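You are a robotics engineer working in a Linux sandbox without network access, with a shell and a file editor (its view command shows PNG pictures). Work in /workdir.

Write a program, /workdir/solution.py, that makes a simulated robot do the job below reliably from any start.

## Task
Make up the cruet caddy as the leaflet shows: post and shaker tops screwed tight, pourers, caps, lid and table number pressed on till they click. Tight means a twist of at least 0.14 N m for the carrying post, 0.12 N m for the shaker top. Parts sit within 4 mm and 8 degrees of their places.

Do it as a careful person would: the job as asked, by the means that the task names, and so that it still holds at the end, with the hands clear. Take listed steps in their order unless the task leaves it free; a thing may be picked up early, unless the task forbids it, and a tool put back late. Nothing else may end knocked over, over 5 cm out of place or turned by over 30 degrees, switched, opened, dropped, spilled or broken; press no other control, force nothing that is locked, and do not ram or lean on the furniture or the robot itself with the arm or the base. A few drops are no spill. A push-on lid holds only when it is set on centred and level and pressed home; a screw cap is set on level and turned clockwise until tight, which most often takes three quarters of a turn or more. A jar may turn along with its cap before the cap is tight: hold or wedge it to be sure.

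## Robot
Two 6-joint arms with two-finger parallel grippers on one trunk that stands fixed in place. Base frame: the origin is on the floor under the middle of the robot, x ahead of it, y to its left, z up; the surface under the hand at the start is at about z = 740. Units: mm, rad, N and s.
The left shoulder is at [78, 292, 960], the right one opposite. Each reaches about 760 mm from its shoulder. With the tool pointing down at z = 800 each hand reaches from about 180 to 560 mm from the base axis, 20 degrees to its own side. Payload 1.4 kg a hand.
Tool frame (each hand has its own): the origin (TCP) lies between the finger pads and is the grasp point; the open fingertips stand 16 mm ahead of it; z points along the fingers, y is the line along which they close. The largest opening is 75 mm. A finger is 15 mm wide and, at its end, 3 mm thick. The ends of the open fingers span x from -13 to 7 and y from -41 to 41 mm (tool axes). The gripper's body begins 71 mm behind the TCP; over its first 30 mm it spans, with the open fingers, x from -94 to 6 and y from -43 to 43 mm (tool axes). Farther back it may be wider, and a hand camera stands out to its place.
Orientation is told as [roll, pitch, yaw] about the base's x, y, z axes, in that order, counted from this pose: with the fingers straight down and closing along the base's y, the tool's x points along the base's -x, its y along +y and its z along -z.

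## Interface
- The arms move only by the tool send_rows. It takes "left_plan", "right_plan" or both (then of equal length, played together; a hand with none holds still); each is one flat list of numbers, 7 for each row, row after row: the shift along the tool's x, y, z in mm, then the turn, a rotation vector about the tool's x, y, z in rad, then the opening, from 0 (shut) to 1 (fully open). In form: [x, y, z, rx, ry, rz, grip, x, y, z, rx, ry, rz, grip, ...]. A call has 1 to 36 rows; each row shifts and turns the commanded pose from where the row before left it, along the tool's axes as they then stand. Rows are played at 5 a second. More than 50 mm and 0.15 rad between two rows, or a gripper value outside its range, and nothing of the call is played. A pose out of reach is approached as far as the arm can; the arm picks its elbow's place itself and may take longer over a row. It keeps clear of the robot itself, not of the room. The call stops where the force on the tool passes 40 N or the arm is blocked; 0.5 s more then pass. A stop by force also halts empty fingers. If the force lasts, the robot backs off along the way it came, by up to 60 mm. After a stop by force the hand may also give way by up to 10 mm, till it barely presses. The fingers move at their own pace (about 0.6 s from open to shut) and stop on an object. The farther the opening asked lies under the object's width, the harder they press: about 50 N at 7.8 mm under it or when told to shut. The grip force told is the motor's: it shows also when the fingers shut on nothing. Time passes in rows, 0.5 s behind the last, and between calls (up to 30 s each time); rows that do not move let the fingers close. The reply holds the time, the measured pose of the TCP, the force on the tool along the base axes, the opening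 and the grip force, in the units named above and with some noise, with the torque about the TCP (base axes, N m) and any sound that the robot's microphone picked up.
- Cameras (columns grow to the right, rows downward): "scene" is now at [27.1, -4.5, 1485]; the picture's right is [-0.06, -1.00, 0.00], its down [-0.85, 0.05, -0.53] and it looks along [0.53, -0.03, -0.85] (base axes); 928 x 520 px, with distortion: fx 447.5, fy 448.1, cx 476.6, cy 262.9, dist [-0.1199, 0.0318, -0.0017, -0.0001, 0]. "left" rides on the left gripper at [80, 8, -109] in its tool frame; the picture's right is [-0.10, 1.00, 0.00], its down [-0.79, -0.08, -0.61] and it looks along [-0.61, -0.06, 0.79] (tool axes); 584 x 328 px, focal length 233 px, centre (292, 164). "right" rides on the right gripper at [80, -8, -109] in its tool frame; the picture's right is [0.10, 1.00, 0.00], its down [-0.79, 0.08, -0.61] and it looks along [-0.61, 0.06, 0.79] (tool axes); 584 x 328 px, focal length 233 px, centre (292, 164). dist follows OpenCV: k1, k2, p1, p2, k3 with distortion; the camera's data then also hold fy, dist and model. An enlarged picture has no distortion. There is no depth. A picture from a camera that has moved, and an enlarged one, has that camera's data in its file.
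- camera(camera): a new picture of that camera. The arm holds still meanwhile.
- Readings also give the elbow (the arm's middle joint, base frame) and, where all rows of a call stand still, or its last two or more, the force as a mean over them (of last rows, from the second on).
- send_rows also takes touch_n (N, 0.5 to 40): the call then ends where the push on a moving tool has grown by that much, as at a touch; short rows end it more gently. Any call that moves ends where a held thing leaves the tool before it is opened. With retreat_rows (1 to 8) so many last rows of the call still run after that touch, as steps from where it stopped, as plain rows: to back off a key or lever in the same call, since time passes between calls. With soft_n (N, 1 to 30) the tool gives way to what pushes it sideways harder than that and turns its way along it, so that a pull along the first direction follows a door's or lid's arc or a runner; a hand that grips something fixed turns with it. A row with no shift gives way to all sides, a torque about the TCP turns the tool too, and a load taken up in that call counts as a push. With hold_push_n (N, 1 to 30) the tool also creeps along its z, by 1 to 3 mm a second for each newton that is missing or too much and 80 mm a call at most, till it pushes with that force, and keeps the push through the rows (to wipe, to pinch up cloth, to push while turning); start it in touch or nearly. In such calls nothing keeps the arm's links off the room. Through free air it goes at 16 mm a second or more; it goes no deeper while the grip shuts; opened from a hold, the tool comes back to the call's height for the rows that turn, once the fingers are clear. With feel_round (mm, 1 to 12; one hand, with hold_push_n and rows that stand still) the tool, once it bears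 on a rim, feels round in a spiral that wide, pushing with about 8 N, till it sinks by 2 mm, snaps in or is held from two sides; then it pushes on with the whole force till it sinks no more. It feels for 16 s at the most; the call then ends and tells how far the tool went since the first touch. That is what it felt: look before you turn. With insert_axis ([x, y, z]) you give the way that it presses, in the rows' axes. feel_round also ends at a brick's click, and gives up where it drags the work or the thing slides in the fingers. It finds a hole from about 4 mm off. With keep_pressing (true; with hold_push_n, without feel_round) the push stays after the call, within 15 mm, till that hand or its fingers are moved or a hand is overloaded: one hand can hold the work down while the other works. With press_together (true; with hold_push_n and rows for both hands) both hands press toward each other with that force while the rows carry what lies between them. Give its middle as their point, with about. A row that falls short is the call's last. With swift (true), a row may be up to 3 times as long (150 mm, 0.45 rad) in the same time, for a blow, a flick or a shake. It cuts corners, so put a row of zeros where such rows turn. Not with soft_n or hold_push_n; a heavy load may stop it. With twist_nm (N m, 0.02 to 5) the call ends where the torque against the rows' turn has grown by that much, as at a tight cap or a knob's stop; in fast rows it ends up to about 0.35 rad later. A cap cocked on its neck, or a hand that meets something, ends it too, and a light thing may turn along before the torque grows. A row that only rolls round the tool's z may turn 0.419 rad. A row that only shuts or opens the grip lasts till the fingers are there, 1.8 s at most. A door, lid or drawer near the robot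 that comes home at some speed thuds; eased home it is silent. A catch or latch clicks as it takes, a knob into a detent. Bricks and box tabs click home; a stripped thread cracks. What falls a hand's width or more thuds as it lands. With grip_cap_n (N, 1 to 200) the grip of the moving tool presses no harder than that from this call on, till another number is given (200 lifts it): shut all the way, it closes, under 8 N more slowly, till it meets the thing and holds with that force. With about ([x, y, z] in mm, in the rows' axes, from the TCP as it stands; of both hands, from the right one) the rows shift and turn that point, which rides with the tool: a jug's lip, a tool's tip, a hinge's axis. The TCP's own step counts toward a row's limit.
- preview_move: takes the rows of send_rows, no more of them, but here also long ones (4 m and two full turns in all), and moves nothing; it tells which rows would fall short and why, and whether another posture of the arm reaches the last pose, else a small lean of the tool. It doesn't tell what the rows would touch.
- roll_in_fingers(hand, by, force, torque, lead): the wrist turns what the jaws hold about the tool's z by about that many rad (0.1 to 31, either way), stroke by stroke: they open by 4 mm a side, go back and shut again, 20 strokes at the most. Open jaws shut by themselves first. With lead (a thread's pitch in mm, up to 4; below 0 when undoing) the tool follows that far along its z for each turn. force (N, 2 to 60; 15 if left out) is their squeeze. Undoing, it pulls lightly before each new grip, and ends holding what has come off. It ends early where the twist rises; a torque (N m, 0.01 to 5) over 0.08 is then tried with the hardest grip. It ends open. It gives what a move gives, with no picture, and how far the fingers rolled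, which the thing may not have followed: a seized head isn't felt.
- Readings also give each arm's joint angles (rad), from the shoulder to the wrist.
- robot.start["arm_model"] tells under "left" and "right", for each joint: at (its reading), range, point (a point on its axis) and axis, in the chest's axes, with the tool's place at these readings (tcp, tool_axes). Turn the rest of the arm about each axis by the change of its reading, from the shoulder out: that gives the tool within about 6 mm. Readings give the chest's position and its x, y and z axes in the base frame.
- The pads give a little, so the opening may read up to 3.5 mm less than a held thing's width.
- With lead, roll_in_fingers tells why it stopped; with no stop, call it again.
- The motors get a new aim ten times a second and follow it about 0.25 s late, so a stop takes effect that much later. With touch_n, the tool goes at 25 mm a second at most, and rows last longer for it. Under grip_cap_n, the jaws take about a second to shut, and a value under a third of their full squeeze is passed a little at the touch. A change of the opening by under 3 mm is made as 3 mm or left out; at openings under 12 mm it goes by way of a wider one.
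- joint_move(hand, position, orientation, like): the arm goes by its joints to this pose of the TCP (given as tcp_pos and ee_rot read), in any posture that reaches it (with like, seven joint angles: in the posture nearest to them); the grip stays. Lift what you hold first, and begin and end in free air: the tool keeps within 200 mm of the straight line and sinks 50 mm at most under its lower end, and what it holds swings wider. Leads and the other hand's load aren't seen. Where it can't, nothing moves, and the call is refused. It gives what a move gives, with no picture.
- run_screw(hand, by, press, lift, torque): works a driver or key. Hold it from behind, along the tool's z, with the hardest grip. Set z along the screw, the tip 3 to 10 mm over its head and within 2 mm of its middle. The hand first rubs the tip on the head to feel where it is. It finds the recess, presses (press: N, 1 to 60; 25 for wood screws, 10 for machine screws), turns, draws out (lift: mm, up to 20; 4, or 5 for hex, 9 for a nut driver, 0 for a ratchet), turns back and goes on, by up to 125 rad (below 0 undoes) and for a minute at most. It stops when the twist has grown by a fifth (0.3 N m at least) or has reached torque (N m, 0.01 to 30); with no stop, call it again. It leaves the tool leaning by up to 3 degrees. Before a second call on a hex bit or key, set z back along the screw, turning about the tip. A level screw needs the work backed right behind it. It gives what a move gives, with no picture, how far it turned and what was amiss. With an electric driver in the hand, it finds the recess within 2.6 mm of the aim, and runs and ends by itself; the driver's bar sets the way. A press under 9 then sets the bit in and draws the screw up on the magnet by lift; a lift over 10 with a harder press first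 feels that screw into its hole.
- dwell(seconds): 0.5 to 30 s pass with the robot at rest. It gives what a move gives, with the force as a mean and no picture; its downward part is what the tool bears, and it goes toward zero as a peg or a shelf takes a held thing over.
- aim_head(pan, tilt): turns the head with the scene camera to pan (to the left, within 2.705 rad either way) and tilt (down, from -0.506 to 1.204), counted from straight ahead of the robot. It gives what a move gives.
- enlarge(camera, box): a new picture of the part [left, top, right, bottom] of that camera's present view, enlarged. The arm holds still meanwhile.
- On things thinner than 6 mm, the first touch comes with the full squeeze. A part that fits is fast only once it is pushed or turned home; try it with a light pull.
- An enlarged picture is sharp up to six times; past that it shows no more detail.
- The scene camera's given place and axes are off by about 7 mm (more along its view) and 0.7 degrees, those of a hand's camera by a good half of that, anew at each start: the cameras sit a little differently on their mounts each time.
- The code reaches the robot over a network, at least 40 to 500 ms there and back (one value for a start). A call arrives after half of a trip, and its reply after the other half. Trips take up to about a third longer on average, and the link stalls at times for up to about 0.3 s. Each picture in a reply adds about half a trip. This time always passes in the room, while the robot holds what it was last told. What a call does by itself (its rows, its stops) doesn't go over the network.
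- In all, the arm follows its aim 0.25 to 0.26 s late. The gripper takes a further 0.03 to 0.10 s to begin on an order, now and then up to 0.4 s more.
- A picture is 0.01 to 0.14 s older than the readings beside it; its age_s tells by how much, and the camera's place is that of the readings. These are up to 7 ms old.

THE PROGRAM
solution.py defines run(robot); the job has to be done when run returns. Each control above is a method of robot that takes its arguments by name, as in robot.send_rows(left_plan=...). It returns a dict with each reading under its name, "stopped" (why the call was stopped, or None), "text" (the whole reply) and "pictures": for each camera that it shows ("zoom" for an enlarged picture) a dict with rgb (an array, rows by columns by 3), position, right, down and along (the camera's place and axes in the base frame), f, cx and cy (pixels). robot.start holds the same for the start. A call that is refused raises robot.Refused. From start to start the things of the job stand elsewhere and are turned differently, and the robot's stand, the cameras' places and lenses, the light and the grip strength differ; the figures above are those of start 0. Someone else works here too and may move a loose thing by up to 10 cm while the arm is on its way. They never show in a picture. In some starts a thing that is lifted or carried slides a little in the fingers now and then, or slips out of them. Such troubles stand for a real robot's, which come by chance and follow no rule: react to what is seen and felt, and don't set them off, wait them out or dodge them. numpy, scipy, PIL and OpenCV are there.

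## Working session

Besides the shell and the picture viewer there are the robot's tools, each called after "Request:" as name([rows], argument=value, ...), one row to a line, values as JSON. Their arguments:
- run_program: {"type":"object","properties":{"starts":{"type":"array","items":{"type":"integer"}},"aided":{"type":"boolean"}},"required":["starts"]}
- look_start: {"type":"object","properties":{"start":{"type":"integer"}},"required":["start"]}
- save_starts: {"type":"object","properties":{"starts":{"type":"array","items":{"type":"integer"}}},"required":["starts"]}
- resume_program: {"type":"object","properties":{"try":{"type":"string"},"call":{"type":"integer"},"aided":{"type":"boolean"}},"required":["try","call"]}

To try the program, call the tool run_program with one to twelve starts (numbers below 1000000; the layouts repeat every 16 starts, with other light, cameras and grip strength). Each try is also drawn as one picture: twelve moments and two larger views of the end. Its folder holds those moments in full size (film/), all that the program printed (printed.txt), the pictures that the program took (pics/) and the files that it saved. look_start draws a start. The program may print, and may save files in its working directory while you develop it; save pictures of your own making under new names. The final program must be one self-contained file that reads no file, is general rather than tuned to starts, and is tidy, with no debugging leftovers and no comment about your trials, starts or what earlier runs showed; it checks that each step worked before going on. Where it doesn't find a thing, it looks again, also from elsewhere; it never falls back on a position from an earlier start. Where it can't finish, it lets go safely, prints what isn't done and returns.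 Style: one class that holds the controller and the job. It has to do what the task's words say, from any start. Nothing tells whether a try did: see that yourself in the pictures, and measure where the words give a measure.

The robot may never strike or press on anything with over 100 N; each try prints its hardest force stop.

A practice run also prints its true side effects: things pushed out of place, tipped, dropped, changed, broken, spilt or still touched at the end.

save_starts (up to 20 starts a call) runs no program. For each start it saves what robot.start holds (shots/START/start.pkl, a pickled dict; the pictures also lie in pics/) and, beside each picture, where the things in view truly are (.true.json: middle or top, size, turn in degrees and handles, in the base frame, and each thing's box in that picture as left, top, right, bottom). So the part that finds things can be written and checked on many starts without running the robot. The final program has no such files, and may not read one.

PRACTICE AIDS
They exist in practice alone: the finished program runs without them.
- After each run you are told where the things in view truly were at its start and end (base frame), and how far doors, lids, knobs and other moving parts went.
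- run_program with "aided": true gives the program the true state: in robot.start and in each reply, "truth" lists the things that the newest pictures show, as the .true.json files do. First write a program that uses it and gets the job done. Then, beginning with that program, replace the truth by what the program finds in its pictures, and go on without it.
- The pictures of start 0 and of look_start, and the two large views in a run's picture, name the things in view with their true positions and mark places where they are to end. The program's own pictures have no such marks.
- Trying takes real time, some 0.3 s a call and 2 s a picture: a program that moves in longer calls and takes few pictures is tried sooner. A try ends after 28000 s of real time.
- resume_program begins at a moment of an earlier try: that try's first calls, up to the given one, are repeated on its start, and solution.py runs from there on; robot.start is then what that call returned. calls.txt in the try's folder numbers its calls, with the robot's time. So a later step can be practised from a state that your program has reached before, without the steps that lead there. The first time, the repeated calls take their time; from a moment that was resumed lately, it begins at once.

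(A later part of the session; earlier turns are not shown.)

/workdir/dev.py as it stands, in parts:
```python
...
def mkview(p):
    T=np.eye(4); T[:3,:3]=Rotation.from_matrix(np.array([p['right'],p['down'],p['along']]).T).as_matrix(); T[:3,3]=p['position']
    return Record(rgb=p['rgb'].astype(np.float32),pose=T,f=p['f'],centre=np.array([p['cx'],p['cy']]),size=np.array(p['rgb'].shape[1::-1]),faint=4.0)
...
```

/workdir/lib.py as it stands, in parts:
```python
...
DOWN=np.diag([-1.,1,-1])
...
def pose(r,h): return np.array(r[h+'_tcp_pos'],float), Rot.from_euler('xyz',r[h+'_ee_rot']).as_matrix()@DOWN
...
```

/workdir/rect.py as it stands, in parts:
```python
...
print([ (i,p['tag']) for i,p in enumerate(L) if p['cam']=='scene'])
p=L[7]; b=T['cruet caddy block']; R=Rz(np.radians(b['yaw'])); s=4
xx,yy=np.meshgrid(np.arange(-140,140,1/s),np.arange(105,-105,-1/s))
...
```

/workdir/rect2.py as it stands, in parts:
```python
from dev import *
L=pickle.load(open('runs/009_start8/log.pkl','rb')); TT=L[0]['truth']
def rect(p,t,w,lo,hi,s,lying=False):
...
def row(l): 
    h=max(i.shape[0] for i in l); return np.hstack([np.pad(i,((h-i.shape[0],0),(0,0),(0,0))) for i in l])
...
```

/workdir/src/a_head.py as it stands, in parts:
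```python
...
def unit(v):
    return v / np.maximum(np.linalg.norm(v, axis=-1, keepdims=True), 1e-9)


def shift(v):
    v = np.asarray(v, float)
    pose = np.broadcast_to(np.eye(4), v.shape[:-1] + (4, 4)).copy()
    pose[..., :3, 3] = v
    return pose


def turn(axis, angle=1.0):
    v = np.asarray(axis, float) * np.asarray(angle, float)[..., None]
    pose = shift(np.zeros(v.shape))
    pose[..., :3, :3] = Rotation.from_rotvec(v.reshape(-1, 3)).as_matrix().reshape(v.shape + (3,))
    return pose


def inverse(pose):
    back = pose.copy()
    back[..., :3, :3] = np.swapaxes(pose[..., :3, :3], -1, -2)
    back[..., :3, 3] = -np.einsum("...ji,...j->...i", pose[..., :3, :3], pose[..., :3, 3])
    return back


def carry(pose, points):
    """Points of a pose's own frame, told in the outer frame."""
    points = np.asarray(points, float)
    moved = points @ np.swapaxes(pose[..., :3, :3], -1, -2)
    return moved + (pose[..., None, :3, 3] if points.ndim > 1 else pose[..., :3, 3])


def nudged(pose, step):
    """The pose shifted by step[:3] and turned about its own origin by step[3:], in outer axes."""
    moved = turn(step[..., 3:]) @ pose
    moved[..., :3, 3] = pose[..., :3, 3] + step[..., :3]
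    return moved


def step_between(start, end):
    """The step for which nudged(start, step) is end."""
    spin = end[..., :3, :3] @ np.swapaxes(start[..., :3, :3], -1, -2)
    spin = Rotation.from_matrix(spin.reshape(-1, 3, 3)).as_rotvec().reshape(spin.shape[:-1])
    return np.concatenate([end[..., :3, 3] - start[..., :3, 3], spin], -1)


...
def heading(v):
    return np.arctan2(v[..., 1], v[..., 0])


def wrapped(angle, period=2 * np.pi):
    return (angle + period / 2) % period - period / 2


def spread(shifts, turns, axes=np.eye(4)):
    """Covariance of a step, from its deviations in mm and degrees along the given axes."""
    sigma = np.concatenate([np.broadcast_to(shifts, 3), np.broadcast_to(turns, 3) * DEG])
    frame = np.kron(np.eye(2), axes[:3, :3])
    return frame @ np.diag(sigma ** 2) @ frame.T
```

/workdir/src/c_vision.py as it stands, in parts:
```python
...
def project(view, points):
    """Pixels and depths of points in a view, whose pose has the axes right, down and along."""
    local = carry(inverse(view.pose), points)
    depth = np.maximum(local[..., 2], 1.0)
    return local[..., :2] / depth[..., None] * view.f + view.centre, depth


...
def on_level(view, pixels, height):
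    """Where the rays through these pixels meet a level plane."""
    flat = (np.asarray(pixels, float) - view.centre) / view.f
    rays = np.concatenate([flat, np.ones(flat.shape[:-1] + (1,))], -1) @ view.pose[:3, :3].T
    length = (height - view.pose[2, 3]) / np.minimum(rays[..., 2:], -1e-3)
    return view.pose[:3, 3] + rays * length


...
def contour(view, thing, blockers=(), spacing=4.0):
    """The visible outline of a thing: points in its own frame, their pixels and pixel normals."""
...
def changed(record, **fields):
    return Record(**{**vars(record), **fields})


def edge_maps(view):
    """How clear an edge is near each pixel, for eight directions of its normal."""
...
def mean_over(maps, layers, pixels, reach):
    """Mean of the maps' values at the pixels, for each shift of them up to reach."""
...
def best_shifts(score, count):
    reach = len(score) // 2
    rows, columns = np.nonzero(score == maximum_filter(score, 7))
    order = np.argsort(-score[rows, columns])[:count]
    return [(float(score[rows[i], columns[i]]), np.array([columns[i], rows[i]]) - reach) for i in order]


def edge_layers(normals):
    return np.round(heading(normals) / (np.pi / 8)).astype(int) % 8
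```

View /workdir/tmp/a.png

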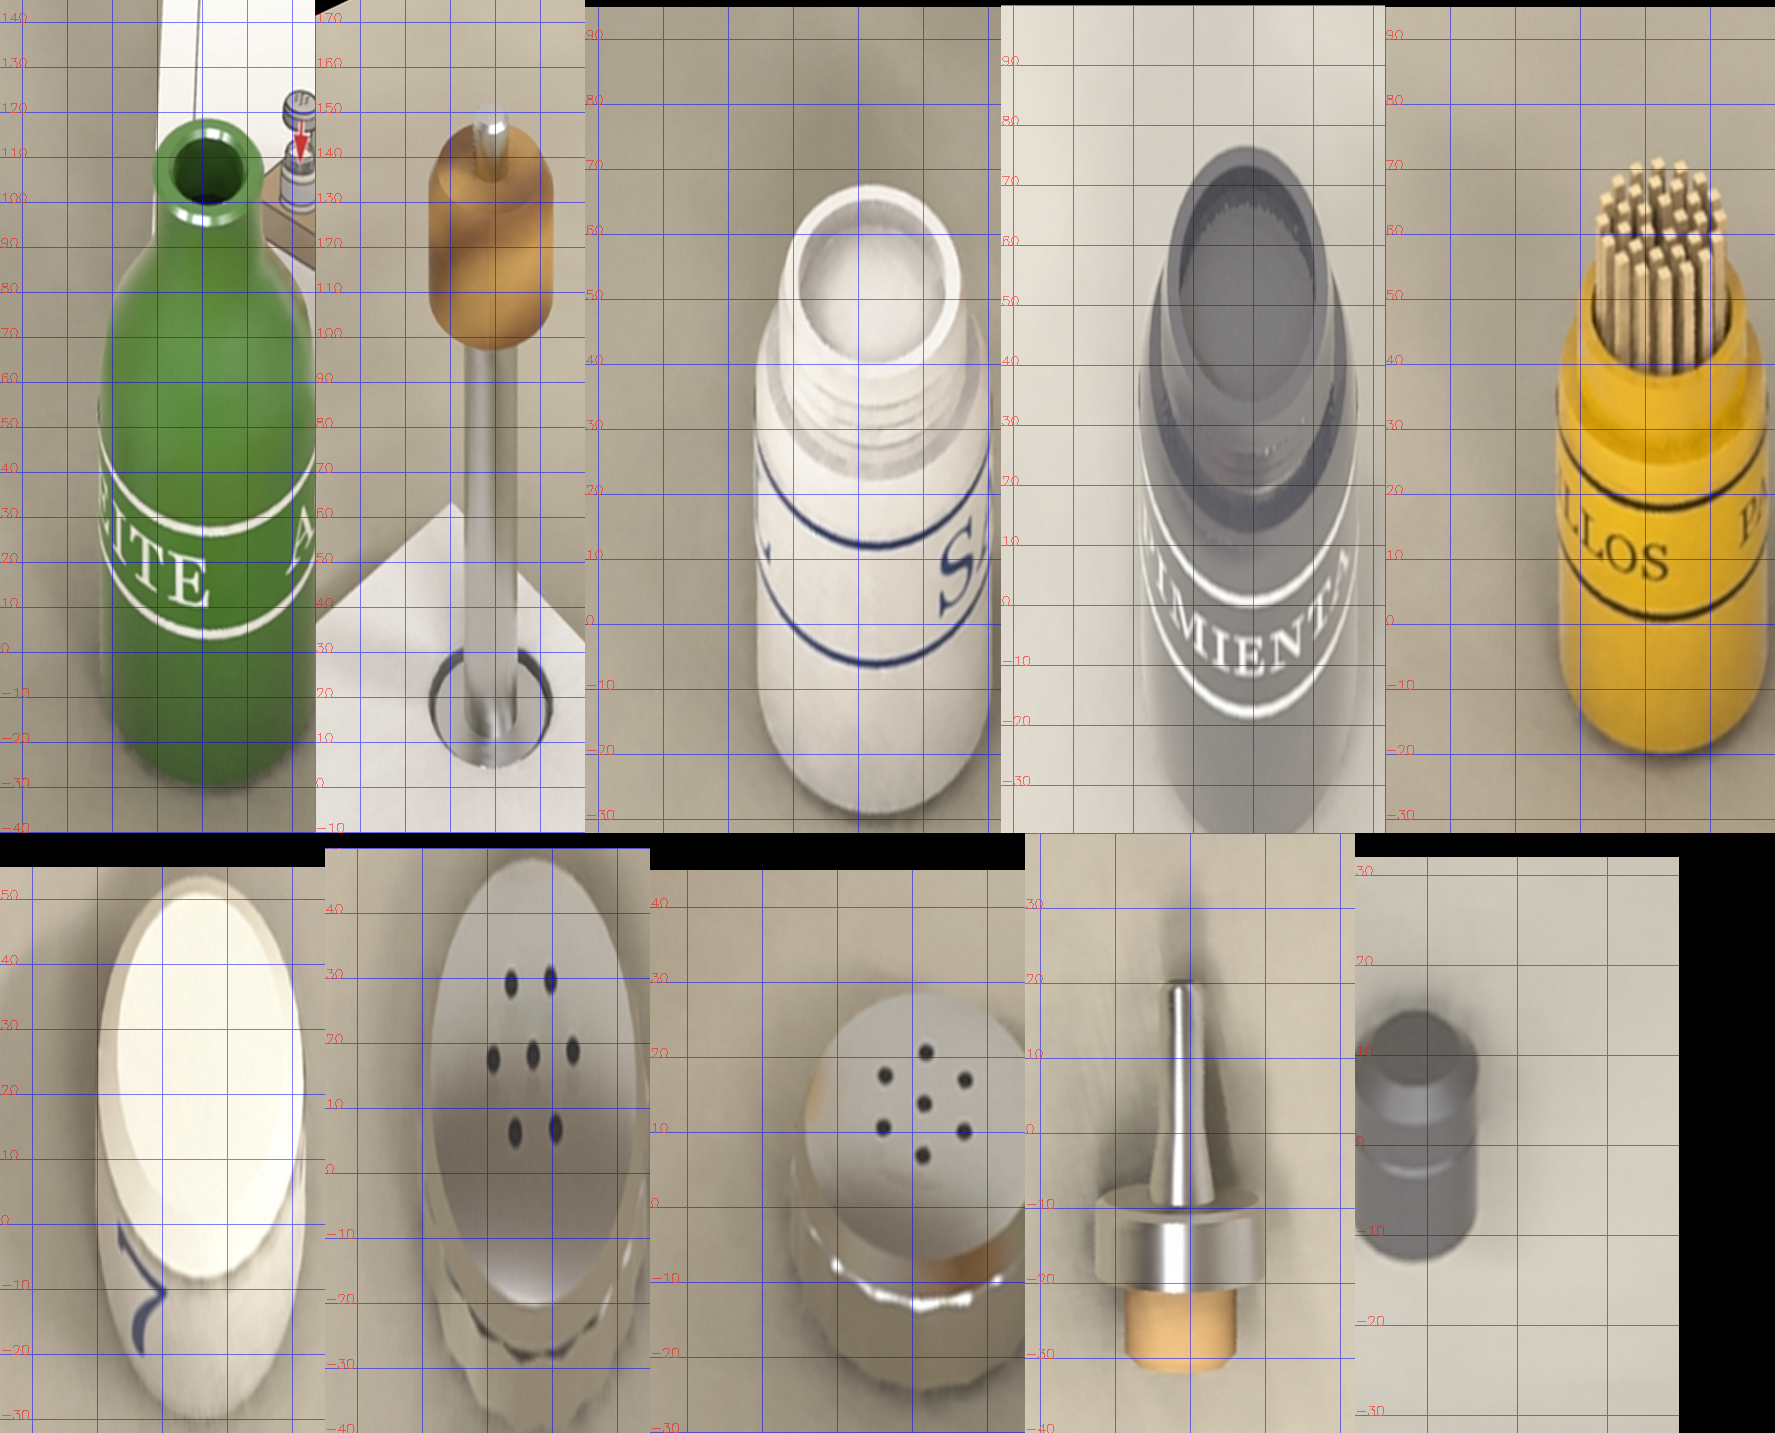

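```bash
cd /workdir; cat > rect3.py <<'E'
from dev import *
L=pickle.load(open('runs/009_start8/log.pkl','rb')); TT={t['name']:t for t in L[0]['truth']}
def rect(v,F,xr,yr,s,g=20):
    xx,yy=np.meshgrid(np.arange(*xr,1/s),np.arange(yr[1],yr[0],-1/s))
    uv=(project(v,carry(F,np.stack([xx,yy,0*xx],-1).reshape(-1,3)))[0]-.5).astype(np.float32).reshape(*xx.shape,2)
    im=np.clip(cv2.remap(v.rgb,uv,None,cv2.INTER_CUBIC),0,255).astype(np.uint8)[...,::-1].copy(); o=im.copy()
    for x in range(-600,1200,g): cv2.line(o,(int((x-xr[0])*s),0),(int((x-xr[0])*s),2000),(255,0,0),1); cv2.putText(o,str(x),(int((x-xr[0])*s),12),0,.4,(0,0,255))
    for z in range(-600,1200,g): cv2.line(o,(0,int((yr[1]-z)*s)),(2000,int((yr[1]-z)*s)),(255,0,0),1); cv2.putText(o,str(z),(0,int((yr[1]-z)*s)),0,.4,(0,0,255))
    return cv2.addWeighted(im,.5,o,.5,0)
# scene camera corrected on the block
from cal1 import B
v=mkview(L[7]); b=TT['cruet caddy block']
blk=Record(name='block',shape=B,pose=shift([*b['centre'][:2],740])@turn(Z,b['yaw']*DEG),spread=spread([.3,.3,0],[0,0,.3]))
_,px,n=contour(v,blk); s,d=best_shifts(mean_over(edge_maps(v),edge_layers(n),px,70),1)[0]
v2=changed(v,pose=v.pose@turn([d[1]/v.f,-d[0]/v.f,0]))
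for k in range(4): v2,(b2,)=fit(v2,[blk],camera=spread(7,.7),reach=12)
print(b2.support,step_between(v.pose,v2.pose)*[1,1,1,57,57,57])
V=lambda i:changed(mkview(L[i]),pose=v2.pose)
fr=lambda t,z:shift([*t['centre'][:2],z])@turn(Z,t['yaw']*DEG)
a=rect(V(3),fr(TT['carrying post'],760),(-150,50),(-70,60),4.5,10)
b=rect(V(14),fr(TT['tapas menu'],760),(-70,70),(-70,60),4.5,10)
c=rect(V(14),fr(TT['tapas menu'],740)@turn(X,np.pi/2),(-60,60),(-40,140),3.25,10)
d=rect(V(2+1),shift([0,0,740]),(500,1100),(-400,200),1,50)
e=rect(V(13),fr(TT['napkin pack'],825),(-70,70),(-70,60),4.5,10)
from rect2 import row
cv2.imwrite('tmp/a.png',np.vstack([row([a,b])[:,:1500],row([c,d,e])[:,:1500]]))
E
python3 rect3.py | head -1
```

```text
0.8976329366555585 [-1.16 -3.61  9.16  0.19  0.17  1.14]
```

View /workdir/tmp/a.png

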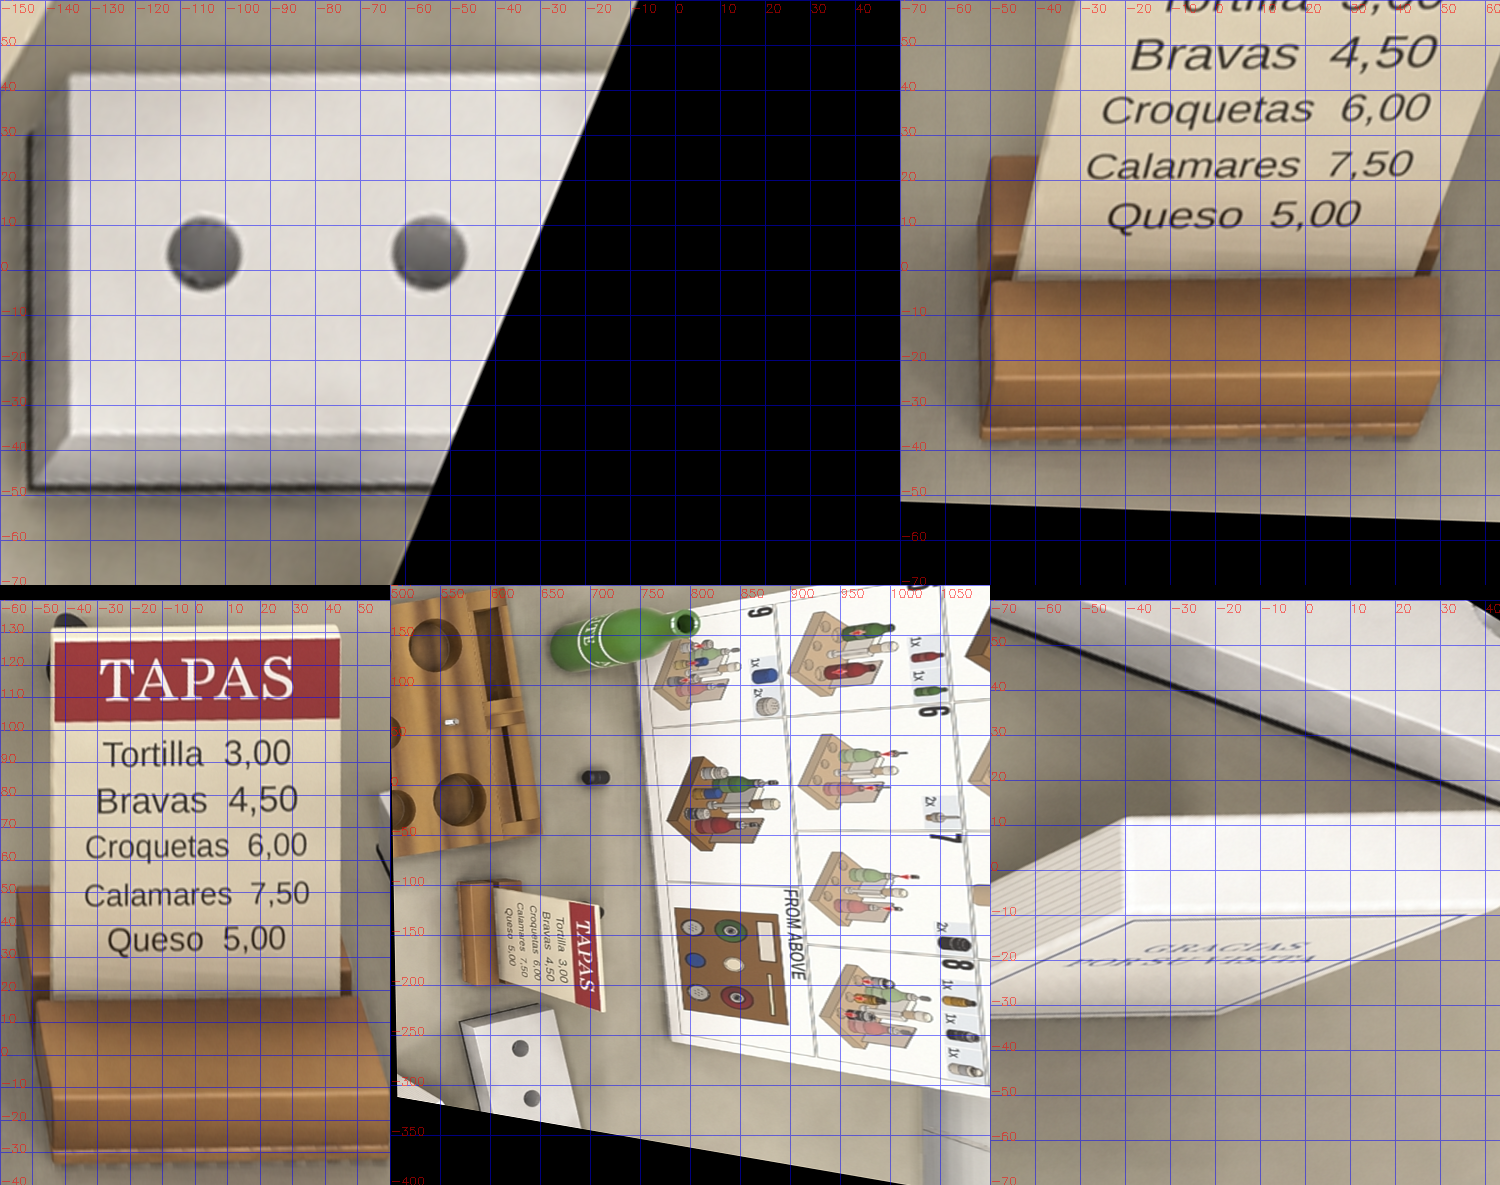

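```bash
cd /workdir; cat > src/b_shapes.py <<'E'
# ---------------------------------------------------------------------------------------------
# The parts. Each has its origin in the middle of its underside and z up, as it stands at the end.
# ---------------------------------------------------------------------------------------------
def box_corners(low, high):
    return np.array([(x, y, z) for x in (low[0], high[0]) for y in (low[1], high[1])
                     for z in (low[2], high[2])], float)


def box_lines(low, high):
    corners = box_corners(low, high)
    return [(corners[i], corners[i | bit]) for i in range(8) for bit in (1, 2, 4) if not i & bit]


def level_frame(x, y, z, length, width):
    lines = box_lines((x - length / 2, y - width / 2, z), (x + length / 2, y + width / 2, z + 1))
    return [(start, end) for start, end in lines if start[2] == end[2] == z]


def centred_box(length, width, height):
    return (-length / 2, -width / 2, 0), (length / 2, width / 2, height)


def make_shape(profile=(), creases=(), boxes=(), hulls=(), rings=(), lines=(), colour=None, spots=None):
    """A profile of (radius, height) turned about z, boxes and convex hulls, and the edges that show.

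    Creases are circles round z, rings level circles elsewhere; spots are points that show the colour.
    """
    profile = np.array(profile, float).reshape(-1, 2)
    solids = [box_corners(*box) for box in boxes] + [np.array(hull, float) for hull in hulls]
    rim = np.concatenate(solids + [np.c_[profile[:, :1] * way[:2], profile[:, 1]] for way in (X, -X, Y, -Y)])
    middle = (rim.min(0) + rim.max(0)) / 2
    return Record(
        cones=np.hstack([profile[:-1], profile[1:]]), boxes=np.array(boxes, float),
        hulls=[np.unique(ConvexHull(solid).equations.round(6), axis=0) for solid in solids],
        rings=[(0, 0, z, radius) for radius, z in creases] + list(rings),
        lines=[np.array(line, float) for line in lines], colour=colour, spots=spots, rim=rim,
        middle=middle, radius=np.linalg.norm(rim - middle, axis=1).max(), height=rim[:, 2].max())


def turned_shape(profile, creases, colour, coloured, **more):
    """A turned part; creases are indices of its profile, coloured is (radius, from, to)."""
    radius, low, high = coloured
    spots = [(radius * np.cos(2.4 * i), radius * np.sin(2.4 * i), z) for i, z in enumerate(np.linspace(low, high, 24))]
    return make_shape(profile, [profile[i] for i in creases], colour=colour, spots=np.array(spots), **more)


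def box_shape(size, colour, lines=(), coloured=None, **more):
    box = centred_box(*size)
    low, high = np.array(coloured or box, float)
    spots = low + (high - low) * (0.1 + 0.8 * (np.outer(np.arange(48) + 0.5, [1 / 48, 0.618, 0.755]) % 1))
    return make_shape(boxes=[box], lines=box_lines(*box) + list(lines), colour=colour, spots=spots, **more)


E
cat > src/b_table.py <<'E'
BLOCK_TOP = 30.0
CRUET = [(0, 0), (22.5, 0), (24, 2), (24, 66), (22.5, 76), (17.5, 86), (12.5, 92), (11, 96), (11, 108),
         (12, 109), (12, 111), (11, 112), (7.7, 112), (7.7, 98), (0, 98)]
SHAKER = [(0, 0), (16.5, 0), (18, 1.5), (18, 46), (16.5, 49), (14, 50), (14, 60), (13.2, 62), (11.3, 62),
          (11.3, 58), (0, 58)]
SHAPES = {
    "block": box_shape((240, 164, BLOCK_TOP), "wood",
                       level_frame(-58.4, 61, BLOCK_TOP, 88, 24.6) + level_frame(57.6, 61, BLOCK_TOP, 92, 6),
                       rings=[(-75, 8, BLOCK_TOP, 25.6), (75, 8, BLOCK_TOP, 25.6), (-75, -54, BLOCK_TOP, 19.2),
                              (75, -54, BLOCK_TOP, 19.2), (0, -54, BLOCK_TOP, 17.2)]),
    "stand": box_shape((160, 80, 20), "white", rings=[(-50, 0, 20, 8.2), (0, 0, 20, 8.2), (55, 0, 20, 13.7)]),
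    "holder": box_shape((100, 48, 22), "wood"),
    "leaflet": box_shape((430, 6, 320), "white"),
    "menu": box_shape((89, 4, 125), "red", [((-44.5, y, 99), (44.5, y, 99)) for y in (-2, 2)],
                      ((-44.5, -2, 99), (44.5, 2, 125))),
    "napkins": box_shape((85, 22, 85), "white"),
    "oil": turned_shape(CRUET, (1, 10, 12), "green", (14, 10, 80)),
    "vinegar": turned_shape(CRUET, (1, 10, 12), "red", (14, 10, 80)),
    "salt": turned_shape(SHAKER, (1, 7, 8), "white", (11, 5, 50)),
    "pepper": turned_shape(SHAKER, (1, 7, 8), "black", (11, 5, 50)),
    "pot": turned_shape([(0, 0), (14.5, 0), (16, 1.5), (16, 43), (13, 45), (13, 53), (10.5, 53), (10, 68), (0, 68)],
                        (1, 6), "yellow", (10, 5, 38)),
    "lid": turned_shape([(0, 0), (16, 0), (16, 29.5), (14.5, 31), (0, 31)], (1, 2), "blue", (10, 5, 27)),
    "top": turned_shape([(0, 0), (17.3, 0), (17.3, 12), (15.7, 16), (8, 17.6), (0, 18)], (1, 3), "steel", (8, 14, 17)),
    "number": turned_shape([(0, 0), (16, 0), (16, 22), (13, 25), (0, 25)], (1, 2, 3), "white", (9, 15, 24)),
    "post": turned_shape([(0, 0), (12.5, 0), (12.5, 13), (6, 14), (6, 108), (12, 108), (14, 110), (14, 133), (11, 138),
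                          (4, 138), (4, 148), (0, 148)], (1, 2, 6, 8), "wood", (8, 112, 134)),
    "pourer": turned_shape([(0, 0), (6.5, 0), (7.5, 1.5), (7.5, 11), (11.3, 11), (11.3, 20.5), (10, 22), (4.4, 22),
                            (3.2, 32), (2.8, 51), (0, 51)], (1, 4, 5, 9), "wood", (4, 1, 9)),
    "cap": turned_shape([(0, 0), (6.8, 0), (6.8, 16), (5, 18), (0, 18)], (1, 2, 3), "black", (4, 3, 15)),
}

# Where a turned part is gripped: its width there, how far behind the fingertips, and at which heights.
GRIPS = {
    "oil": (48, 14, (60, 50)), "vinegar": (48, 14, (60, 50)), "salt": (36, 10, (39, 34)), "pepper": (36, 10, (39, 34)),
    "pot": (32, 10, (37, 33)), "lid": (32, 10, (18, 22)), "top": (35, 7, (9.5, 12)), "number": (32, 9, (13, 16)),
    "post": (28, 13, (123,)), "pourer": (23, 7, (16,)), "cap": (14, 7, (9,)),
    "menu": (4, 14, (108, 90)), "napkins": (22, 14, (70, 58)),
}


E
cat > src/d_arm.py <<'E'
# ---------------------------------------------------------------------------------------------
# The arms: joint angles, how the true hand strays from its readings, and what it would touch.
# ---------------------------------------------------------------------------------------------
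SIDES = {"left": 1, "right": -1}
LOWEST = np.array([-2.58, -1.3, 0.45, -1.53, 0.04, -2.05])
HIGHEST = np.array([2.58, 2.05, 3.05, 1.53, 3.10, 2.05])
FINGERTIP = 16.0
FULLY_OPEN = 75.0


def arm_base(side):
    return np.array([60.0, 300.0 * side, 960.0])


def posture(side, tool):
    """Joint angles, axes and pivots for tool poses, and how far the joints are from their limits."""
    tool_x, tool_z = tool[..., :3, 0], tool[..., :3, 2]
    knuckle = tool[..., :3, 3] - 166.3 * tool_z - 44 * tool_x
    radial = unit((knuckle - arm_base(side)) * [1, 1, 0])
    across = np.cross(Z, radial)
    swing = np.arcsin(np.clip(np.sum(tool_z * across, -1), -1, 1))
    pitch = np.arctan2(np.sum(tool_z * radial, -1), -tool_z[..., 2])[..., None]
    hinge = np.cos(pitch) * radial + np.sin(pitch) * Z
    roll = np.arctan2(np.sum(np.cross(hinge, tool_x) * tool_z, -1), -np.sum(hinge * tool_x, -1))
    wrist = knuckle - 74 * (np.sin(pitch) * radial - np.cos(pitch) * Z)
    shoulder = arm_base(side) + 20 * radial
    out, up = np.sum((wrist - shoulder) * radial, -1), wrist[..., 2] - shoulder[..., 2]
    upper, fore = 264.0, np.hypot(245, 60)
    bend = np.arccos(np.clip((out ** 2 + up ** 2 - upper ** 2 - fore ** 2) / (2 * upper * fore), -1, 1))
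    lean = np.arctan2(out, up) - np.arctan2(fore * np.sin(bend), upper + fore * np.cos(bend))
    bend = bend + np.arctan2(60, 245)
    elbow = shoulder + upper * (np.sin(lean)[..., None] * radial + np.cos(lean)[..., None] * Z)
    angles = np.stack([-heading(radial), lean, bend, np.pi - pitch[..., 0] - lean - bend, np.pi / 2 + swing, roll], -1)
    return Record(angles=angles, margin=np.minimum(angles - LOWEST, HIGHEST - angles).min(-1), pitch=pitch,
                  axes=np.stack([Z + 0 * across, across, across, across, hinge, tool_z], -2),
                  pivots=np.stack([shoulder - 20 * radial, shoulder, elbow, wrist, knuckle, knuckle], -2))


STRAY_SIZES = np.r_[[2.5 * DEG] * 6, [12] * 3, [0.9 * DEG] * 3, [1.5] * 3, [0.4 * DEG] * 3, [0.8 * DEG] * 3]


def stray_slopes(side, tool):
    """The tool's step for each of an arm's errors: joint zeros, the base's pose, the tool's, and sag."""
    arm = posture(side, tool)
    tip = tool[..., None, :3, 3]
    joints = np.concatenate([np.cross(arm.axes, tip - arm.pivots), arm.axes], -1)
    own, outer = np.swapaxes(tool[..., :3, :3], -1, -2), np.broadcast_to(np.eye(3), tool.shape[:-2] + (3, 3))
    base_turns = np.concatenate([np.cross(outer, tip - arm_base(side)), outer], -1)
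    load = np.cross(arm.axes, tip - 100 * own[..., 2:, :] - 44 * own[..., :1, :] - arm.pivots)[..., 2:] / 200
    rows = [joints, np.concatenate([outer, 0 * outer], -1), base_turns, np.concatenate([own, 0 * own], -1),
            np.concatenate([0 * own, own], -1), (joints * load)[..., 2:5, :]]
    return np.swapaxes(np.concatenate(rows, -2), -1, -2)


def finger_section(z):
    """A finger's far edge, inner face and outer face at z, in the tool's frame with the jaws shut."""
    return (np.interp(z, (-57, -50, -35, 16), (-94, -82, -56, -6)), np.interp(z, (-55, 10), (3.5, 0)),
            np.interp(z, (-52, -12, 16), (26.5, 6.2, 2.5)))


def finger_balls():
    balls = []
    for z in (14.7, 11.5, 8, 3, -3, -10, -18, -27, -37, -48, -58):
        far, inner, outer = finger_section(z)
        radius = (outer - inner) / 2
        count = int(np.ceil((6.5 - far) / max(2 * radius, 5)))
        balls += [(x, inner + radius, z, radius) for x in np.linspace(far + radius, 6.5 - radius, count)]
    return np.array(balls)


FINGER_BALLS = finger_balls()
BODY_BALLS = np.array(
    [(x, y, -76, 14) for x in np.linspace(-81, -7, 4) for y in np.linspace(-33, 33, 4)]
    + [(-44, 0, z, 32) for z in (-105, -135, -165)] + [(-79, 0, -102, 19)]
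    + [(x, 0, -124, 8) for x in range(-5, 70, 14)] + [(85, y, -122, 19) for y in (-8, 8)], float)


def hand_balls(opening):
    fingers = FINGER_BALLS + [0, opening / 2, 0, 0]
    return np.concatenate([fingers, fingers * [1, -1, 1, 1], BODY_BALLS])


def hand_shape(opening):
    """The fingers and the palm, as they stand in the way of a view."""
    hulls = [[(x, way * (opening / 2 + y), z) for z in levels for far, *faces in [finger_section(z)]
              for x in (far, 6.5) for y in faces] for way in (-1, 1) for levels in ((16, -12), (-12, -52, -70))]
    return make_shape(hulls=hulls, boxes=[((-94, -46, -190), (7, 46, -62))])


def shape_balls(shape):
    """Balls that fill a shape."""
    balls = []
    for low, high in shape.boxes:
        radius = max((high - low).min() / 2, 3)
        steps = [np.linspace(a + min(radius, (b - a) / 2), b - min(radius, (b - a) / 2), int((b - a) / 18) + 1)
                 for a, b in zip(low, high)]
        balls += [(*point, radius) for point in np.stack(np.meshgrid(*steps), -1).reshape(-1, 3)]
    for r0, z0, r1, z1 in shape.cones[shape.cones[:, 3] > shape.cones[:, 1] + 3]:
        radius = max(r0, r1)
        inset = min(radius, (z1 - z0) / 2)
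        balls += [(0, 0, z, radius) for z in np.linspace(z0 + inset, z1 - inset, int((z1 - z0) / 12) + 1)]
    return np.array(balls)


def distance_to(shape, points):
    """Distance from points, given in the shape's frame, to the shape."""
    offsets = [np.abs(points - (low + high) / 2) - (high - low) / 2 for low, high in shape.boxes]
    radial = np.hypot(points[:, 0], points[:, 1])
    for r0, z0, r1, z1 in shape.cones[shape.cones[:, 3] > shape.cones[:, 1]]:
        offsets.append(np.stack([radial - max(r0, r1), np.abs(points[:, 2] - (z0 + z1) / 2) - (z1 - z0) / 2], -1))
    return np.min([np.linalg.norm(np.maximum(o, 0), axis=-1) + np.minimum(o.max(-1), 0) for o in offsets], 0)


def gap_to(things, centres, radii, enough=40.0):
    """For each set of balls, its gap to the nearest of the things, up to enough."""
    gaps = np.full(centres.shape[:-1], enough)
    radii = np.broadcast_to(radii, gaps.shape)
    low, high = centres.min(-2) - radii.max() - enough, centres.max(-2) + radii.max() + enough
    for thing in things:
        rim = carry(thing.pose, box_corners(thing.shape.rim.min(0), thing.shape.rim.max(0)))
        sets = np.flatnonzero(np.all((rim.max(0) > low) & (rim.min(0) < high), -1))
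        outside = np.maximum(rim.min(0) - centres[sets], centres[sets] - rim.max(0)).max(-1)
        rows, columns = np.nonzero(outside < radii[sets] + enough)
        near = sets[rows], columns
        if len(rows):
            local = carry(inverse(thing.pose), centres[near])
            gaps[near] = np.minimum(gaps[near], distance_to(thing.shape, local) - radii[near])
    return gaps.min(-1)


def arm_balls(side, tools, opening):
    """Centres and radii of balls that fill the hand, the wrist and the forearm at each tool pose."""
    balls, arm = hand_balls(opening), posture(side, tools)
    elbow, wrist, knuckle = arm.pivots[:, 2], arm.pivots[:, 3], arm.pivots[:, 4]
    links = [knuckle + 45 * arm.axes[:, 4], knuckle - 30 * arm.axes[:, 4]]
    links += [wrist + (elbow - wrist) * share for share in (0, 0.25, 0.5, 0.75, 1)]
    return (np.concatenate([carry(tools, balls[:, :3]), np.stack(links, 1)], 1),
            np.r_[balls[:, 3], 48, 35, 50, 55, 60, 60, 60])


def clearance(side, tools, opening, things):
    """The gap from an arm to the things and the table; the fingertips may come close to the table."""
    centres, radii = arm_balls(side, tools, opening)
    above_table = centres[..., 2] - radii - TABLE + np.where(radii < 4, 10, 0)
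    return np.minimum(gap_to(things, centres, radii), above_table.min(-1))


def between(side, start, end, shares):
    """Tool poses on the way from start to end, swinging round the arm's base."""
    frames, poses = [], []
    for tool in (start, end):
        frames.append(heading(tool[:3, 3] - arm_base(side)))
        poses.append(turn(Z, -frames[-1]) @ shift(-arm_base(side)) @ tool)
    local = nudged(poses[0], np.outer(shares, step_between(*poses)))
    return shift(arm_base(side)) @ turn(Z, frames[0] + shares * wrapped(frames[1] - frames[0])) @ local


def way_length(start, end):
    step = step_between(start, end)
    return np.linalg.norm(step[..., :3], axis=-1) + 150 * np.linalg.norm(step[..., 3:], axis=-1)


E
cat > src/e_grasp.py <<'E'
# ---------------------------------------------------------------------------------------------
# Grasps: tool poses in a part's own frame, each with a cost that says how little it is liked.
# ---------------------------------------------------------------------------------------------
SPINS = turn(Z, np.arange(36) * 10 * DEG)
NO_SPIN = np.eye(4)[None]


def is_turned(thing):
    return len(thing.shape.cones) > 0


def is_upright(thing):
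    return thing.pose[2, 2] > 0.8


def leaning_tool(tilt):
    """The tool pointing down, then leant so that it points along x and its camera sinks."""
    return turn(Y, -tilt) @ DOWN


def standing_grasps(kind):
    _, depth, heights = GRIPS[kind]
    grasps, costs = [], []
    for rank, height in enumerate(heights):
        for tilt in (0, 10, 20, 30, 40, 48, 60, 75, -15, -30):
            grasps.append(shift(height * Z) @ leaning_tool(tilt * DEG) @ shift((depth - FINGERTIP) * Z))
            costs.append((tilt / 35) ** 2 + 0.5 * rank)
    return np.array(grasps), np.array(costs)


def flat_grasps(kind):
    _, depth, heights = GRIPS[kind]
    grasps, costs = [], []
    for rank, height in enumerate(heights):
        for tilt in (0, 15, 30, 45, 60, 75, 88, -15, -30, -45, -60):
            for along in (0, -15, -30, 15, 30):
                if along * tilt <= 0 and (rank == 0 or abs(along) == 30 or tilt == 0):
                    grip = shift([along, 0, height]) @ leaning_tool(tilt * DEG) @ shift((depth - FINGERTIP) * Z)
                    grasps += [grip, turn(Z, np.pi) @ grip]
                    costs += [(tilt / 45) ** 2 + (along / 25) ** 2 + 0.5 * rank] * 2
    return np.array(grasps), np.array(costs)


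def lying_grasps(thing, skews):
    """Grasps from above, with the fingertips just off the table and skewed to the part's axis."""
    middle = carry(thing.pose, GRIPS[thing.kind][2][0] * Z)
    rise = middle[2] - TABLE - (1.5 if thing.kind == "cap" else 3.5)
    grasps, costs = [], []
    for tilt in np.array([0, 10, 20, 30, 40, 46, 51, -10, -20, -28, -34]) * DEG:
        down = np.array([np.sin(tilt), 0, np.cos(tilt)])
        corner = np.array([6.25 * np.clip(tilt / 0.5, -1, 1), 0, FINGERTIP])
        pinch = corner - (rise - (6.25 * abs(down[0]) - corner[0] * down[0])) * down
        for skew in skews:
            facing = turn(Z, heading(thing.pose[:3, 2]) + skew)
            grasps.append(inverse(thing.pose) @ shift(middle) @ facing @ leaning_tool(tilt) @ shift(-pinch))
            endwise = 0.3 if thing.kind == "cap" else 4.0
            costs.append((tilt / 0.7) ** 2 + 2 * np.sin(2 * skew) ** 2 + endwise * np.sin(skew) ** 2)
    return np.array(grasps), np.array(costs)


E
cat > src/f_plan.py <<'E'
class CruetCaddy:
    # ---- Planning ---------------------------------------------------------------------------

    def others(self, *names):
        return [thing for thing in self.things.values() if thing.name not in names]

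    def pose_costs(self, hand, tools, opening, obstacles, lifts):
        """How awkward each tool pose is, with the way straight up from it; infinite if it can't be had."""
        flat = tools.reshape(-1, 4, 4)
        costs = np.zeros(len(flat))
        for lift in lifts:
            live = np.flatnonzero(costs < np.inf)
            arm = posture(SIDES[hand], self.reading_for(hand, shift(lift * Z) @ flat[live]))
            cramped = 5 * np.maximum(1 - arm.margin / 0.35, 0) ** 2 + 0.5 * (arm.angles[:, 4] - np.pi / 2) ** 2
            costs[live] = np.where(arm.margin < 0.02, np.inf, np.maximum(costs[live], cramped))
        gaps = np.full(len(flat), np.inf)
        for lift in lifts:
            live = np.flatnonzero((costs < np.inf) & (gaps > 1.5))
            if len(live):
                gap = clearance(SIDES[hand], shift(lift * Z) @ flat[live], opening, obstacles)
                gaps[live] = np.minimum(gaps[live], gap)
        costs += np.where(gaps < 1.5, np.inf, 10 * np.maximum(1 - gaps / 14, 0) ** 2)
        return costs.reshape(tools.shape[:-2])

    def grasp_costs(self, hand, thing, poses, grasps, play):
        """Costs, by grasp and pose of the thing, of holding it there and of opening by play."""
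        tools = poses[None] @ grasps[:, None]
        rise = max(35.0, thing.shape.height - GRIPS[thing.kind][2][-1] + 25 if poses[0, 2, 2] > 0.8 else 0)
        return self.pose_costs(hand, tools, GRIPS[thing.kind][0] + play, self.others(thing.name), (0, rise / 2, rise))

    def grasp_choices(self, thing, exact):
        """The thing's grasps and their costs, and the poses that it can't be told from."""
        if not is_turned(thing):
            return *flat_grasps(thing.kind), thing.pose[None]
        if is_upright(thing):
            return *standing_grasps(thing.kind), thing.pose @ SPINS
        return *lying_grasps(thing, np.arange(0, 360, 180 if exact else 15) * DEG), thing.pose[None]

    def best_move(self, thing, goals, exact=True, goal_costs=0.0):
        """The cheapest way to take the thing and to set it down at one of the goal poses."""
        grasps, own_costs, poses = self.grasp_choices(thing, exact)
        best = Record(cost=np.inf)
        for hand in SIDES:
            picks = self.grasp_costs(hand, thing, poses, grasps, 20)
            costs = own_costs + picks.min(1)
            usable = [i for i in np.argsort(costs)[:40 if exact else 6] if costs[i] < best.cost]
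            if usable:
                totals = self.grasp_costs(hand, thing, goals, grasps[usable], 10) + costs[usable, None] + goal_costs
                row, goal = np.unravel_index(totals.argmin(), totals.shape)
                if totals[row, goal] < best.cost:
                    i = usable[row]
                    spin = inverse(thing.pose) @ poses[picks[i].argmin()]
                    best = Record(cost=totals[row, goal], hand=hand, grasp=spin @ grasps[i],
                                  goal=goals[goal] @ inverse(spin), parts=(own_costs[i], picks[i].min()))
        return best

    def free_spots(self, thing):
        """Roomy places on the table that both arms can reach, the roomiest first."""
        spots = np.array([(x, y, TABLE + 10) for x in range(260, 521, 20) for y in range(-440, 441, 20)], float)
        room = gap_to(self.others(thing.name), spots[:, None], 0.0, 130.0)
        chosen = []
        for i in np.argsort(-room + 0.15 * np.abs(spots[:, 1]) + 0.1 * np.abs(spots[:, 0] - 340)):
            if room[i] > np.ptp(thing.shape.rim[:, 0]) / 2 + 35 and all(
                    np.linalg.norm(spots[i] - other) > 65 for other in chosen):
                chosen.append(spots[i])
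        return chosen[:10]

    def best_stopover(self, thing, goals):
        """The cheapest move to a place on the table from which the thing can go on to a goal."""
        best = Record(cost=np.inf)
        middle = carry(thing.pose, thing.shape.middle)
        spins = SPINS if is_turned(thing) and is_upright(thing) else SPINS[::3]
        onward = {}
        for spot in self.free_spots(thing):
            stops = shift([*spot[:2], 0]) @ spins @ shift([*-middle[:2], 0]) @ thing.pose
            grasps, own_costs, poses = self.grasp_choices(changed(thing, pose=stops[0]), True)
            costs = np.full(len(stops), np.inf)
            for hand in SIDES:
                if hand not in onward:
                    onward[hand] = own_costs + self.grasp_costs(hand, thing, goals, grasps, 10).min(1)
                usable = np.argsort(onward[hand])[:6]
                totals = self.grasp_costs(hand, thing, stops, grasps[usable], 20) + onward[hand][usable, None]
                costs = np.minimum(costs, totals.min(0) if len(poses) == 1 else totals.min())
            if costs.min() < best.cost:
                move = self.best_move(thing, stops, False, costs)
                best = move if move.cost < best.cost else best
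        return best

E
sed -i 's/\[a-e\]_/[a-f]_/' dev.py
cat > lay.py <<'E'
from dev import *
import json
KIND={'cruet caddy block':'block','ceramic oil cruet':'oil','ceramic vinegar cruet':'vinegar','salt shaker':'salt','pepper shaker':'pepper','toothpick pot':'pot','napkin pack':'napkins','tapas menu':'menu','carrying post':'post','table number':'number','steel pourer':'pourer','pourer cap':'cap','shaker top':'top','toothpick pot lid':'lid'}
def mk(kind,pose,name=None): return Record(name=name or kind,kind=kind,shape=SHAPES[kind],pose=pose,spread=spread([1,1,0],[0,0,.5]))
def from_truth(TT):
    T={}
    for t in TT:
        k=KIND[t['name']]; S=SHAPES[k]; c=np.array(t['centre']); R=turn(Z,t['yaw']*DEG)
        if t['tilt']>45: P=shift(c)@R@turn(Y,np.pi/2)@shift(-S.height/2*Z)
        else: P=shift([*c[:2],t['foot_top_z'][0]])@R
        n=k if k not in('pourer','cap','top') else k+(' 1' if k+' 1' not in T else ' 2')
        T[n]=mk(k,P,n)
    if 'post' in T: T['stand']=mk('stand',T['post'].pose@shift([-55,0,-4]))
    if 'menu' in T: T['holder']=mk('holder',T['menu'].pose@shift([0,0,-4]))
    return T
def truth(i):
    T={}
    for c in ['scene','left','right']:
        for t in json.load(open(f'/workdir/shots/{i}/pics/000_{c}.true.json'))['things']: T[(t['name'],tuple(t['centre']))]=t
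    return from_truth(T.values())
def lid(i):
    p=pickle.load(open(f'/workdir/shots/{i}/start.pkl','rb'))['pictures']['scene']; a=p['rgb'].astype(float)
    m=(a[...,2]>1.8*a[...,0])&(a[...,2]>1.4*a[...,1])&(a[...,2]>70); n,l,st,c=cv2.connectedComponentsWithStats(m.astype(np.uint8)); k=1+st[1:,4].argmax()
    u=cv2.undistortPoints(c[k][None,None],np.array([[p['f'],0,p['cx']],[0,p['fy'],p['cy']],[0,0,1]]),p['dist'])[0,0]*p['f']+[p['cx'],p['cy']]
    return on_level(mkview(p),u,756)-16*Z
E
cat > feas.py <<'E'
from lay import *
GO=dict(post=('block',0,8,30),number=('post',0,0,138),menu=('block',57.6,61,8),napkins=('block',-58.4,61,6),oil=('block',-75,8,10),vinegar=('block',75,8,10))
GO.update({'pourer 1':('oil',0,0,101),'pourer 2':('vinegar',0,0,101),'cap 1':('pourer 1',0,0,37),'cap 2':('pourer 2',0,0,37),'salt':('block',-75,-54,10),'pepper':('block',75,-54,10),'pot':('block',0,-54,10),'lid':('pot',0,0,45),'top 1':('salt',0,0,50),'top 2':('pepper',0,0,50)})
for i in map(int,sys.argv[1:]):
    c=CruetCaddy(); c.things=truth(i); c.reading_for=lambda h,t:t
    if 'lid' not in c.things: c.things['lid']=mk('lid',shift(lid(i)))
    o=[]; t0=time.time()
    for n,(on,*xyz) in GO.items():
        if n not in c.things: continue
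        t=c.things[n]; g=c.things[on].pose@shift(xyz); G=g@(SPINS if is_turned(t) else SPINS[::18])
        m=c.best_move(t,G); s=f'{n}:{m.cost:.1f}'
        tl=lambda m:f"{m.hand[0]}{np.degrees(np.arccos(-(m.goal@m.grasp)[2,2])):.0f}"
        if m.cost<np.inf: s+=tl(m)
        if m.cost>5 and n not in('menu','post'):
            m=c.best_stopover(t,G); s+=f'/{m.cost:.1f}'+(tl(m) if m.cost<np.inf else '')
        o.append(s); t.pose=g
    print(i,f'{time.time()-t0:.0f}s',' '.join(o),flush=True)
E
(python3 feas.py 0 1 2 3 4 5 6 7 > tmp/f1.txt 2>&1 &  python3 feas.py 8 9 10 11 12 13 14 15 > tmp/f2.txt 2>&1; wait); cat tmp/f1.txt tmp/f2.txt
```

```text
0 3s post:1.3r40 number:2.9r40 menu:8.8r75 napkins:3.5l60 oil:0.1l0 vinegar:inf/3.0l40 pourer 1:4.7r80 pourer 2:inf/7.5r40 cap 1:2.4r80 cap 2:1.7r90 salt:1.3l0 pepper:3.9l40 pot:4.9l30 lid:1.6l0 top 1:2.4l0 top 2:3.1l15
1 4s post:0.3r20 number:1.8r20 menu:inf napkins:inf/1.2r0 oil:2.7l48 vinegar:6.6l60/3.4l40 pourer 1:inf/inf pourer 2:5.5r62/5.0r20 cap 1:7.1r50/3.6r40 cap 2:1.8r80 salt:2.4l15 pepper:3.4r40 pot:4.9l40 lid:2.4l15 top 1:2.3l0 top 2:4.7l40
2 5s post:2.9r60 number:1.8l20 menu:4.2r75 napkins:3.5l15 oil:3.3l60 vinegar:1.8l30 pourer 1:9.9r90/4.9r0 pourer 2:4.7r80 cap 1:5.9r80/2.4r10 cap 2:inf/7.5r51 salt:7.8l48/8.2l48 pepper:2.3l15 pot:4.8l40 lid:inf/inf top 1:5.6l40/5.9l40 top 2:3.0l15
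3 4s post:1.9l48 number:inf/1.8r0 menu:3.6r75 napkins:inf/inf oil:2.9l48 vinegar:2.3l48 pourer 1:5.0r90/4.8l0 pourer 2:10.4r44/5.9r40 cap 1:2.8l70 cap 2:inf/3.1r30 salt:2.3l15 pepper:2.2l15 pot:5.0l40 lid:1.6l0 top 1:2.4l0
4 3s post:2.9r60 number:2.3l30 menu:9.8l75 napkins:4.0l30 oil:3.0l60 vinegar:2.3l48 pourer 1:6.0l50/5.8l40 pourer 2:inf/4.9r20 cap 1:1.8r90 cap 2:2.8l70 salt:3.3l40 pepper:2.2l15 pot:4.8l40 lid:1.6l0 top 1:4.7l40 top 2:3.1l15
5 4s post:0.7r30 number:2.5r30 menu:inf napkins:inf/1.2r15 oil:2.5l48 vinegar:0.9l15 pourer 1:5.0l80/4.8l0 pourer 2:inf/5.3r30 cap 1:inf/inf cap 2:2.8l70 salt:2.2l15 pepper:2.3l15 pot:4.9l40 lid:1.6l0 top 1:4.0l30 top 2:3.1l15
6 5s post:0.7r30 number:2.6r30 menu:4.1r75 napkins:inf/0.4r0 oil:2.5l48 vinegar:1.4l30 pourer 1:inf/inf pourer 2:inf/4.8r10 cap 1:6.7r60/2.4r10 cap 2:2.8r70 salt:2.2l15 pepper:2.9l30 pot:8.9l30/9.2l30 lid:3.1l40 top 1:8.6l48/8.1l48 top 2:3.0l15
7 5s post:0.2r10 number:1.8r20 menu:2.3r30 napkins:0.4r15 oil:0.4r15 vinegar:2.2r48 pourer 1:4.9r70 pourer 2:inf/5.1r20 cap 1:inf/2.5r20 cap 2:5.5r50/3.5r30 salt:2.9l30 pepper:2.9r30 pot:9.8r48/11.4r48 lid:3.1r40 top 1:3.0r15 top 2:5.2l48/4.8l48
8 3s post:1.3r40 number:2.3l30 menu:inf napkins:inf/1.3r0 oil:2.5l48 vinegar:3.4l60 pourer 1:4.6r90 pourer 2:4.7r80 cap 1:inf/inf cap 2:inf/4.1r46 salt:2.3l15 pepper:2.9l30 pot:4.9l40 lid:1.7l0 top 1:2.3l0 top 2:4.0l30
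9 4s post:1.9l48 number:1.8l20 menu:2.8l60 napkins:5.1l15/5.2l15 oil:4.7l30 vinegar:1.0l30 pourer 1:inf/5.9r30 pourer 2:inf/5.9l20 cap 1:2.3l90 cap 2:inf/2.3l10 salt:2.7l15 pepper:1.3l0 pot:5.0l30 lid:3.3l40 top 1:3.8l15 top 2:2.3l0
10 3s post:2.9r60 number:2.3l30 menu:inf napkins:inf/inf oil:2.7l48 vinegar:2.8l30 pourer 1:5.7l60/4.7r10 pourer 2:inf/7.1r46 cap 1:inf/3.8r46 cap 2:2.1l90 salt:2.9l30 pepper:2.3l15 pot:4.8l40 lid:3.1l40 top 1:2.3l0 top 2:4.0l30
/workdir/feas.py:12: RuntimeWarning: invalid value encountered in arccos
  tl=lambda m:f"{m.hand[0]}{np.degrees(np.arccos(-(m.goal@m.grasp)[2,2])):.0f}"
11 4s post:0.7r30 number:2.3r30 menu:9.1r75 napkins:1.0l45 oil:2.8l48 vinegar:3.5r60 pourer 1:5.7r70/4.7rnan pourer 2:6.3r60/4.7rnan cap 1:inf/3.6r46 cap 2:inf/4.1r40 salt:1.3l0 pepper:3.3l15 pot:5.4l48/6.2l40 lid:3.9l48 top 1:2.3l0 top 2:4.5l15
12 5s post:0.3r10 number:1.4r10 menu:6.1r60 napkins:0.0rnan oil:inf/0.0l0 vinegar:0.0l0 pourer 1:7.4r44/7.3r46 pourer 2:11.0r39/6.0r40 cap 1:5.1r50/4.3r40 cap 2:inf/3.4r30 salt:4.0l48 pepper:1.8l10 pot:5.5l48/6.2l30 lid:2.9l15 top 1:4.0r30 top 2:2.3l0
13 4s post:0.4r20 number:2.3r30 menu:inf napkins:inf/4.6r60 oil:2.5l48 vinegar:2.4l30 pourer 1:4.7r80 pourer 2:inf/9.9r40 cap 1:2.7r90 cap 2:2.8r70 salt:2.4l15 pepper:3.4l40 pot:4.9l30 lid:1.6l0 top 1:2.3l0 top 2:14.9l20/12.3l20
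14 5s post:1.9r48 number:2.3l30 menu:8.6r75 napkins:2.6r60 oil:0.4l15 vinegar:inf/inf pourer 1:4.6r80 pourer 2:4.9r90 cap 1:inf/2.4r10 cap 2:2.0l90 salt:1.8l10 pepper:8.1l48/4.0l15 pot:7.2r48/4.9l0 lid:inf/inf top 1:2.7l10 top 2:4.8l40
15 3s post:1.3r40 number:2.5l30 menu:6.3r75 napkins:2.9l60 oil:2.5l48 vinegar:2.8l30 pourer 1:4.6r90 pourer 2:5.7r70/4.7r0 cap 1:1.7r90 cap 2:1.8r80 salt:7.4l48/7.9l48 pepper:2.2l15 pot:4.9l40 lid:1.6l0 top 1:2.3l0 top 2:3.0l15
```

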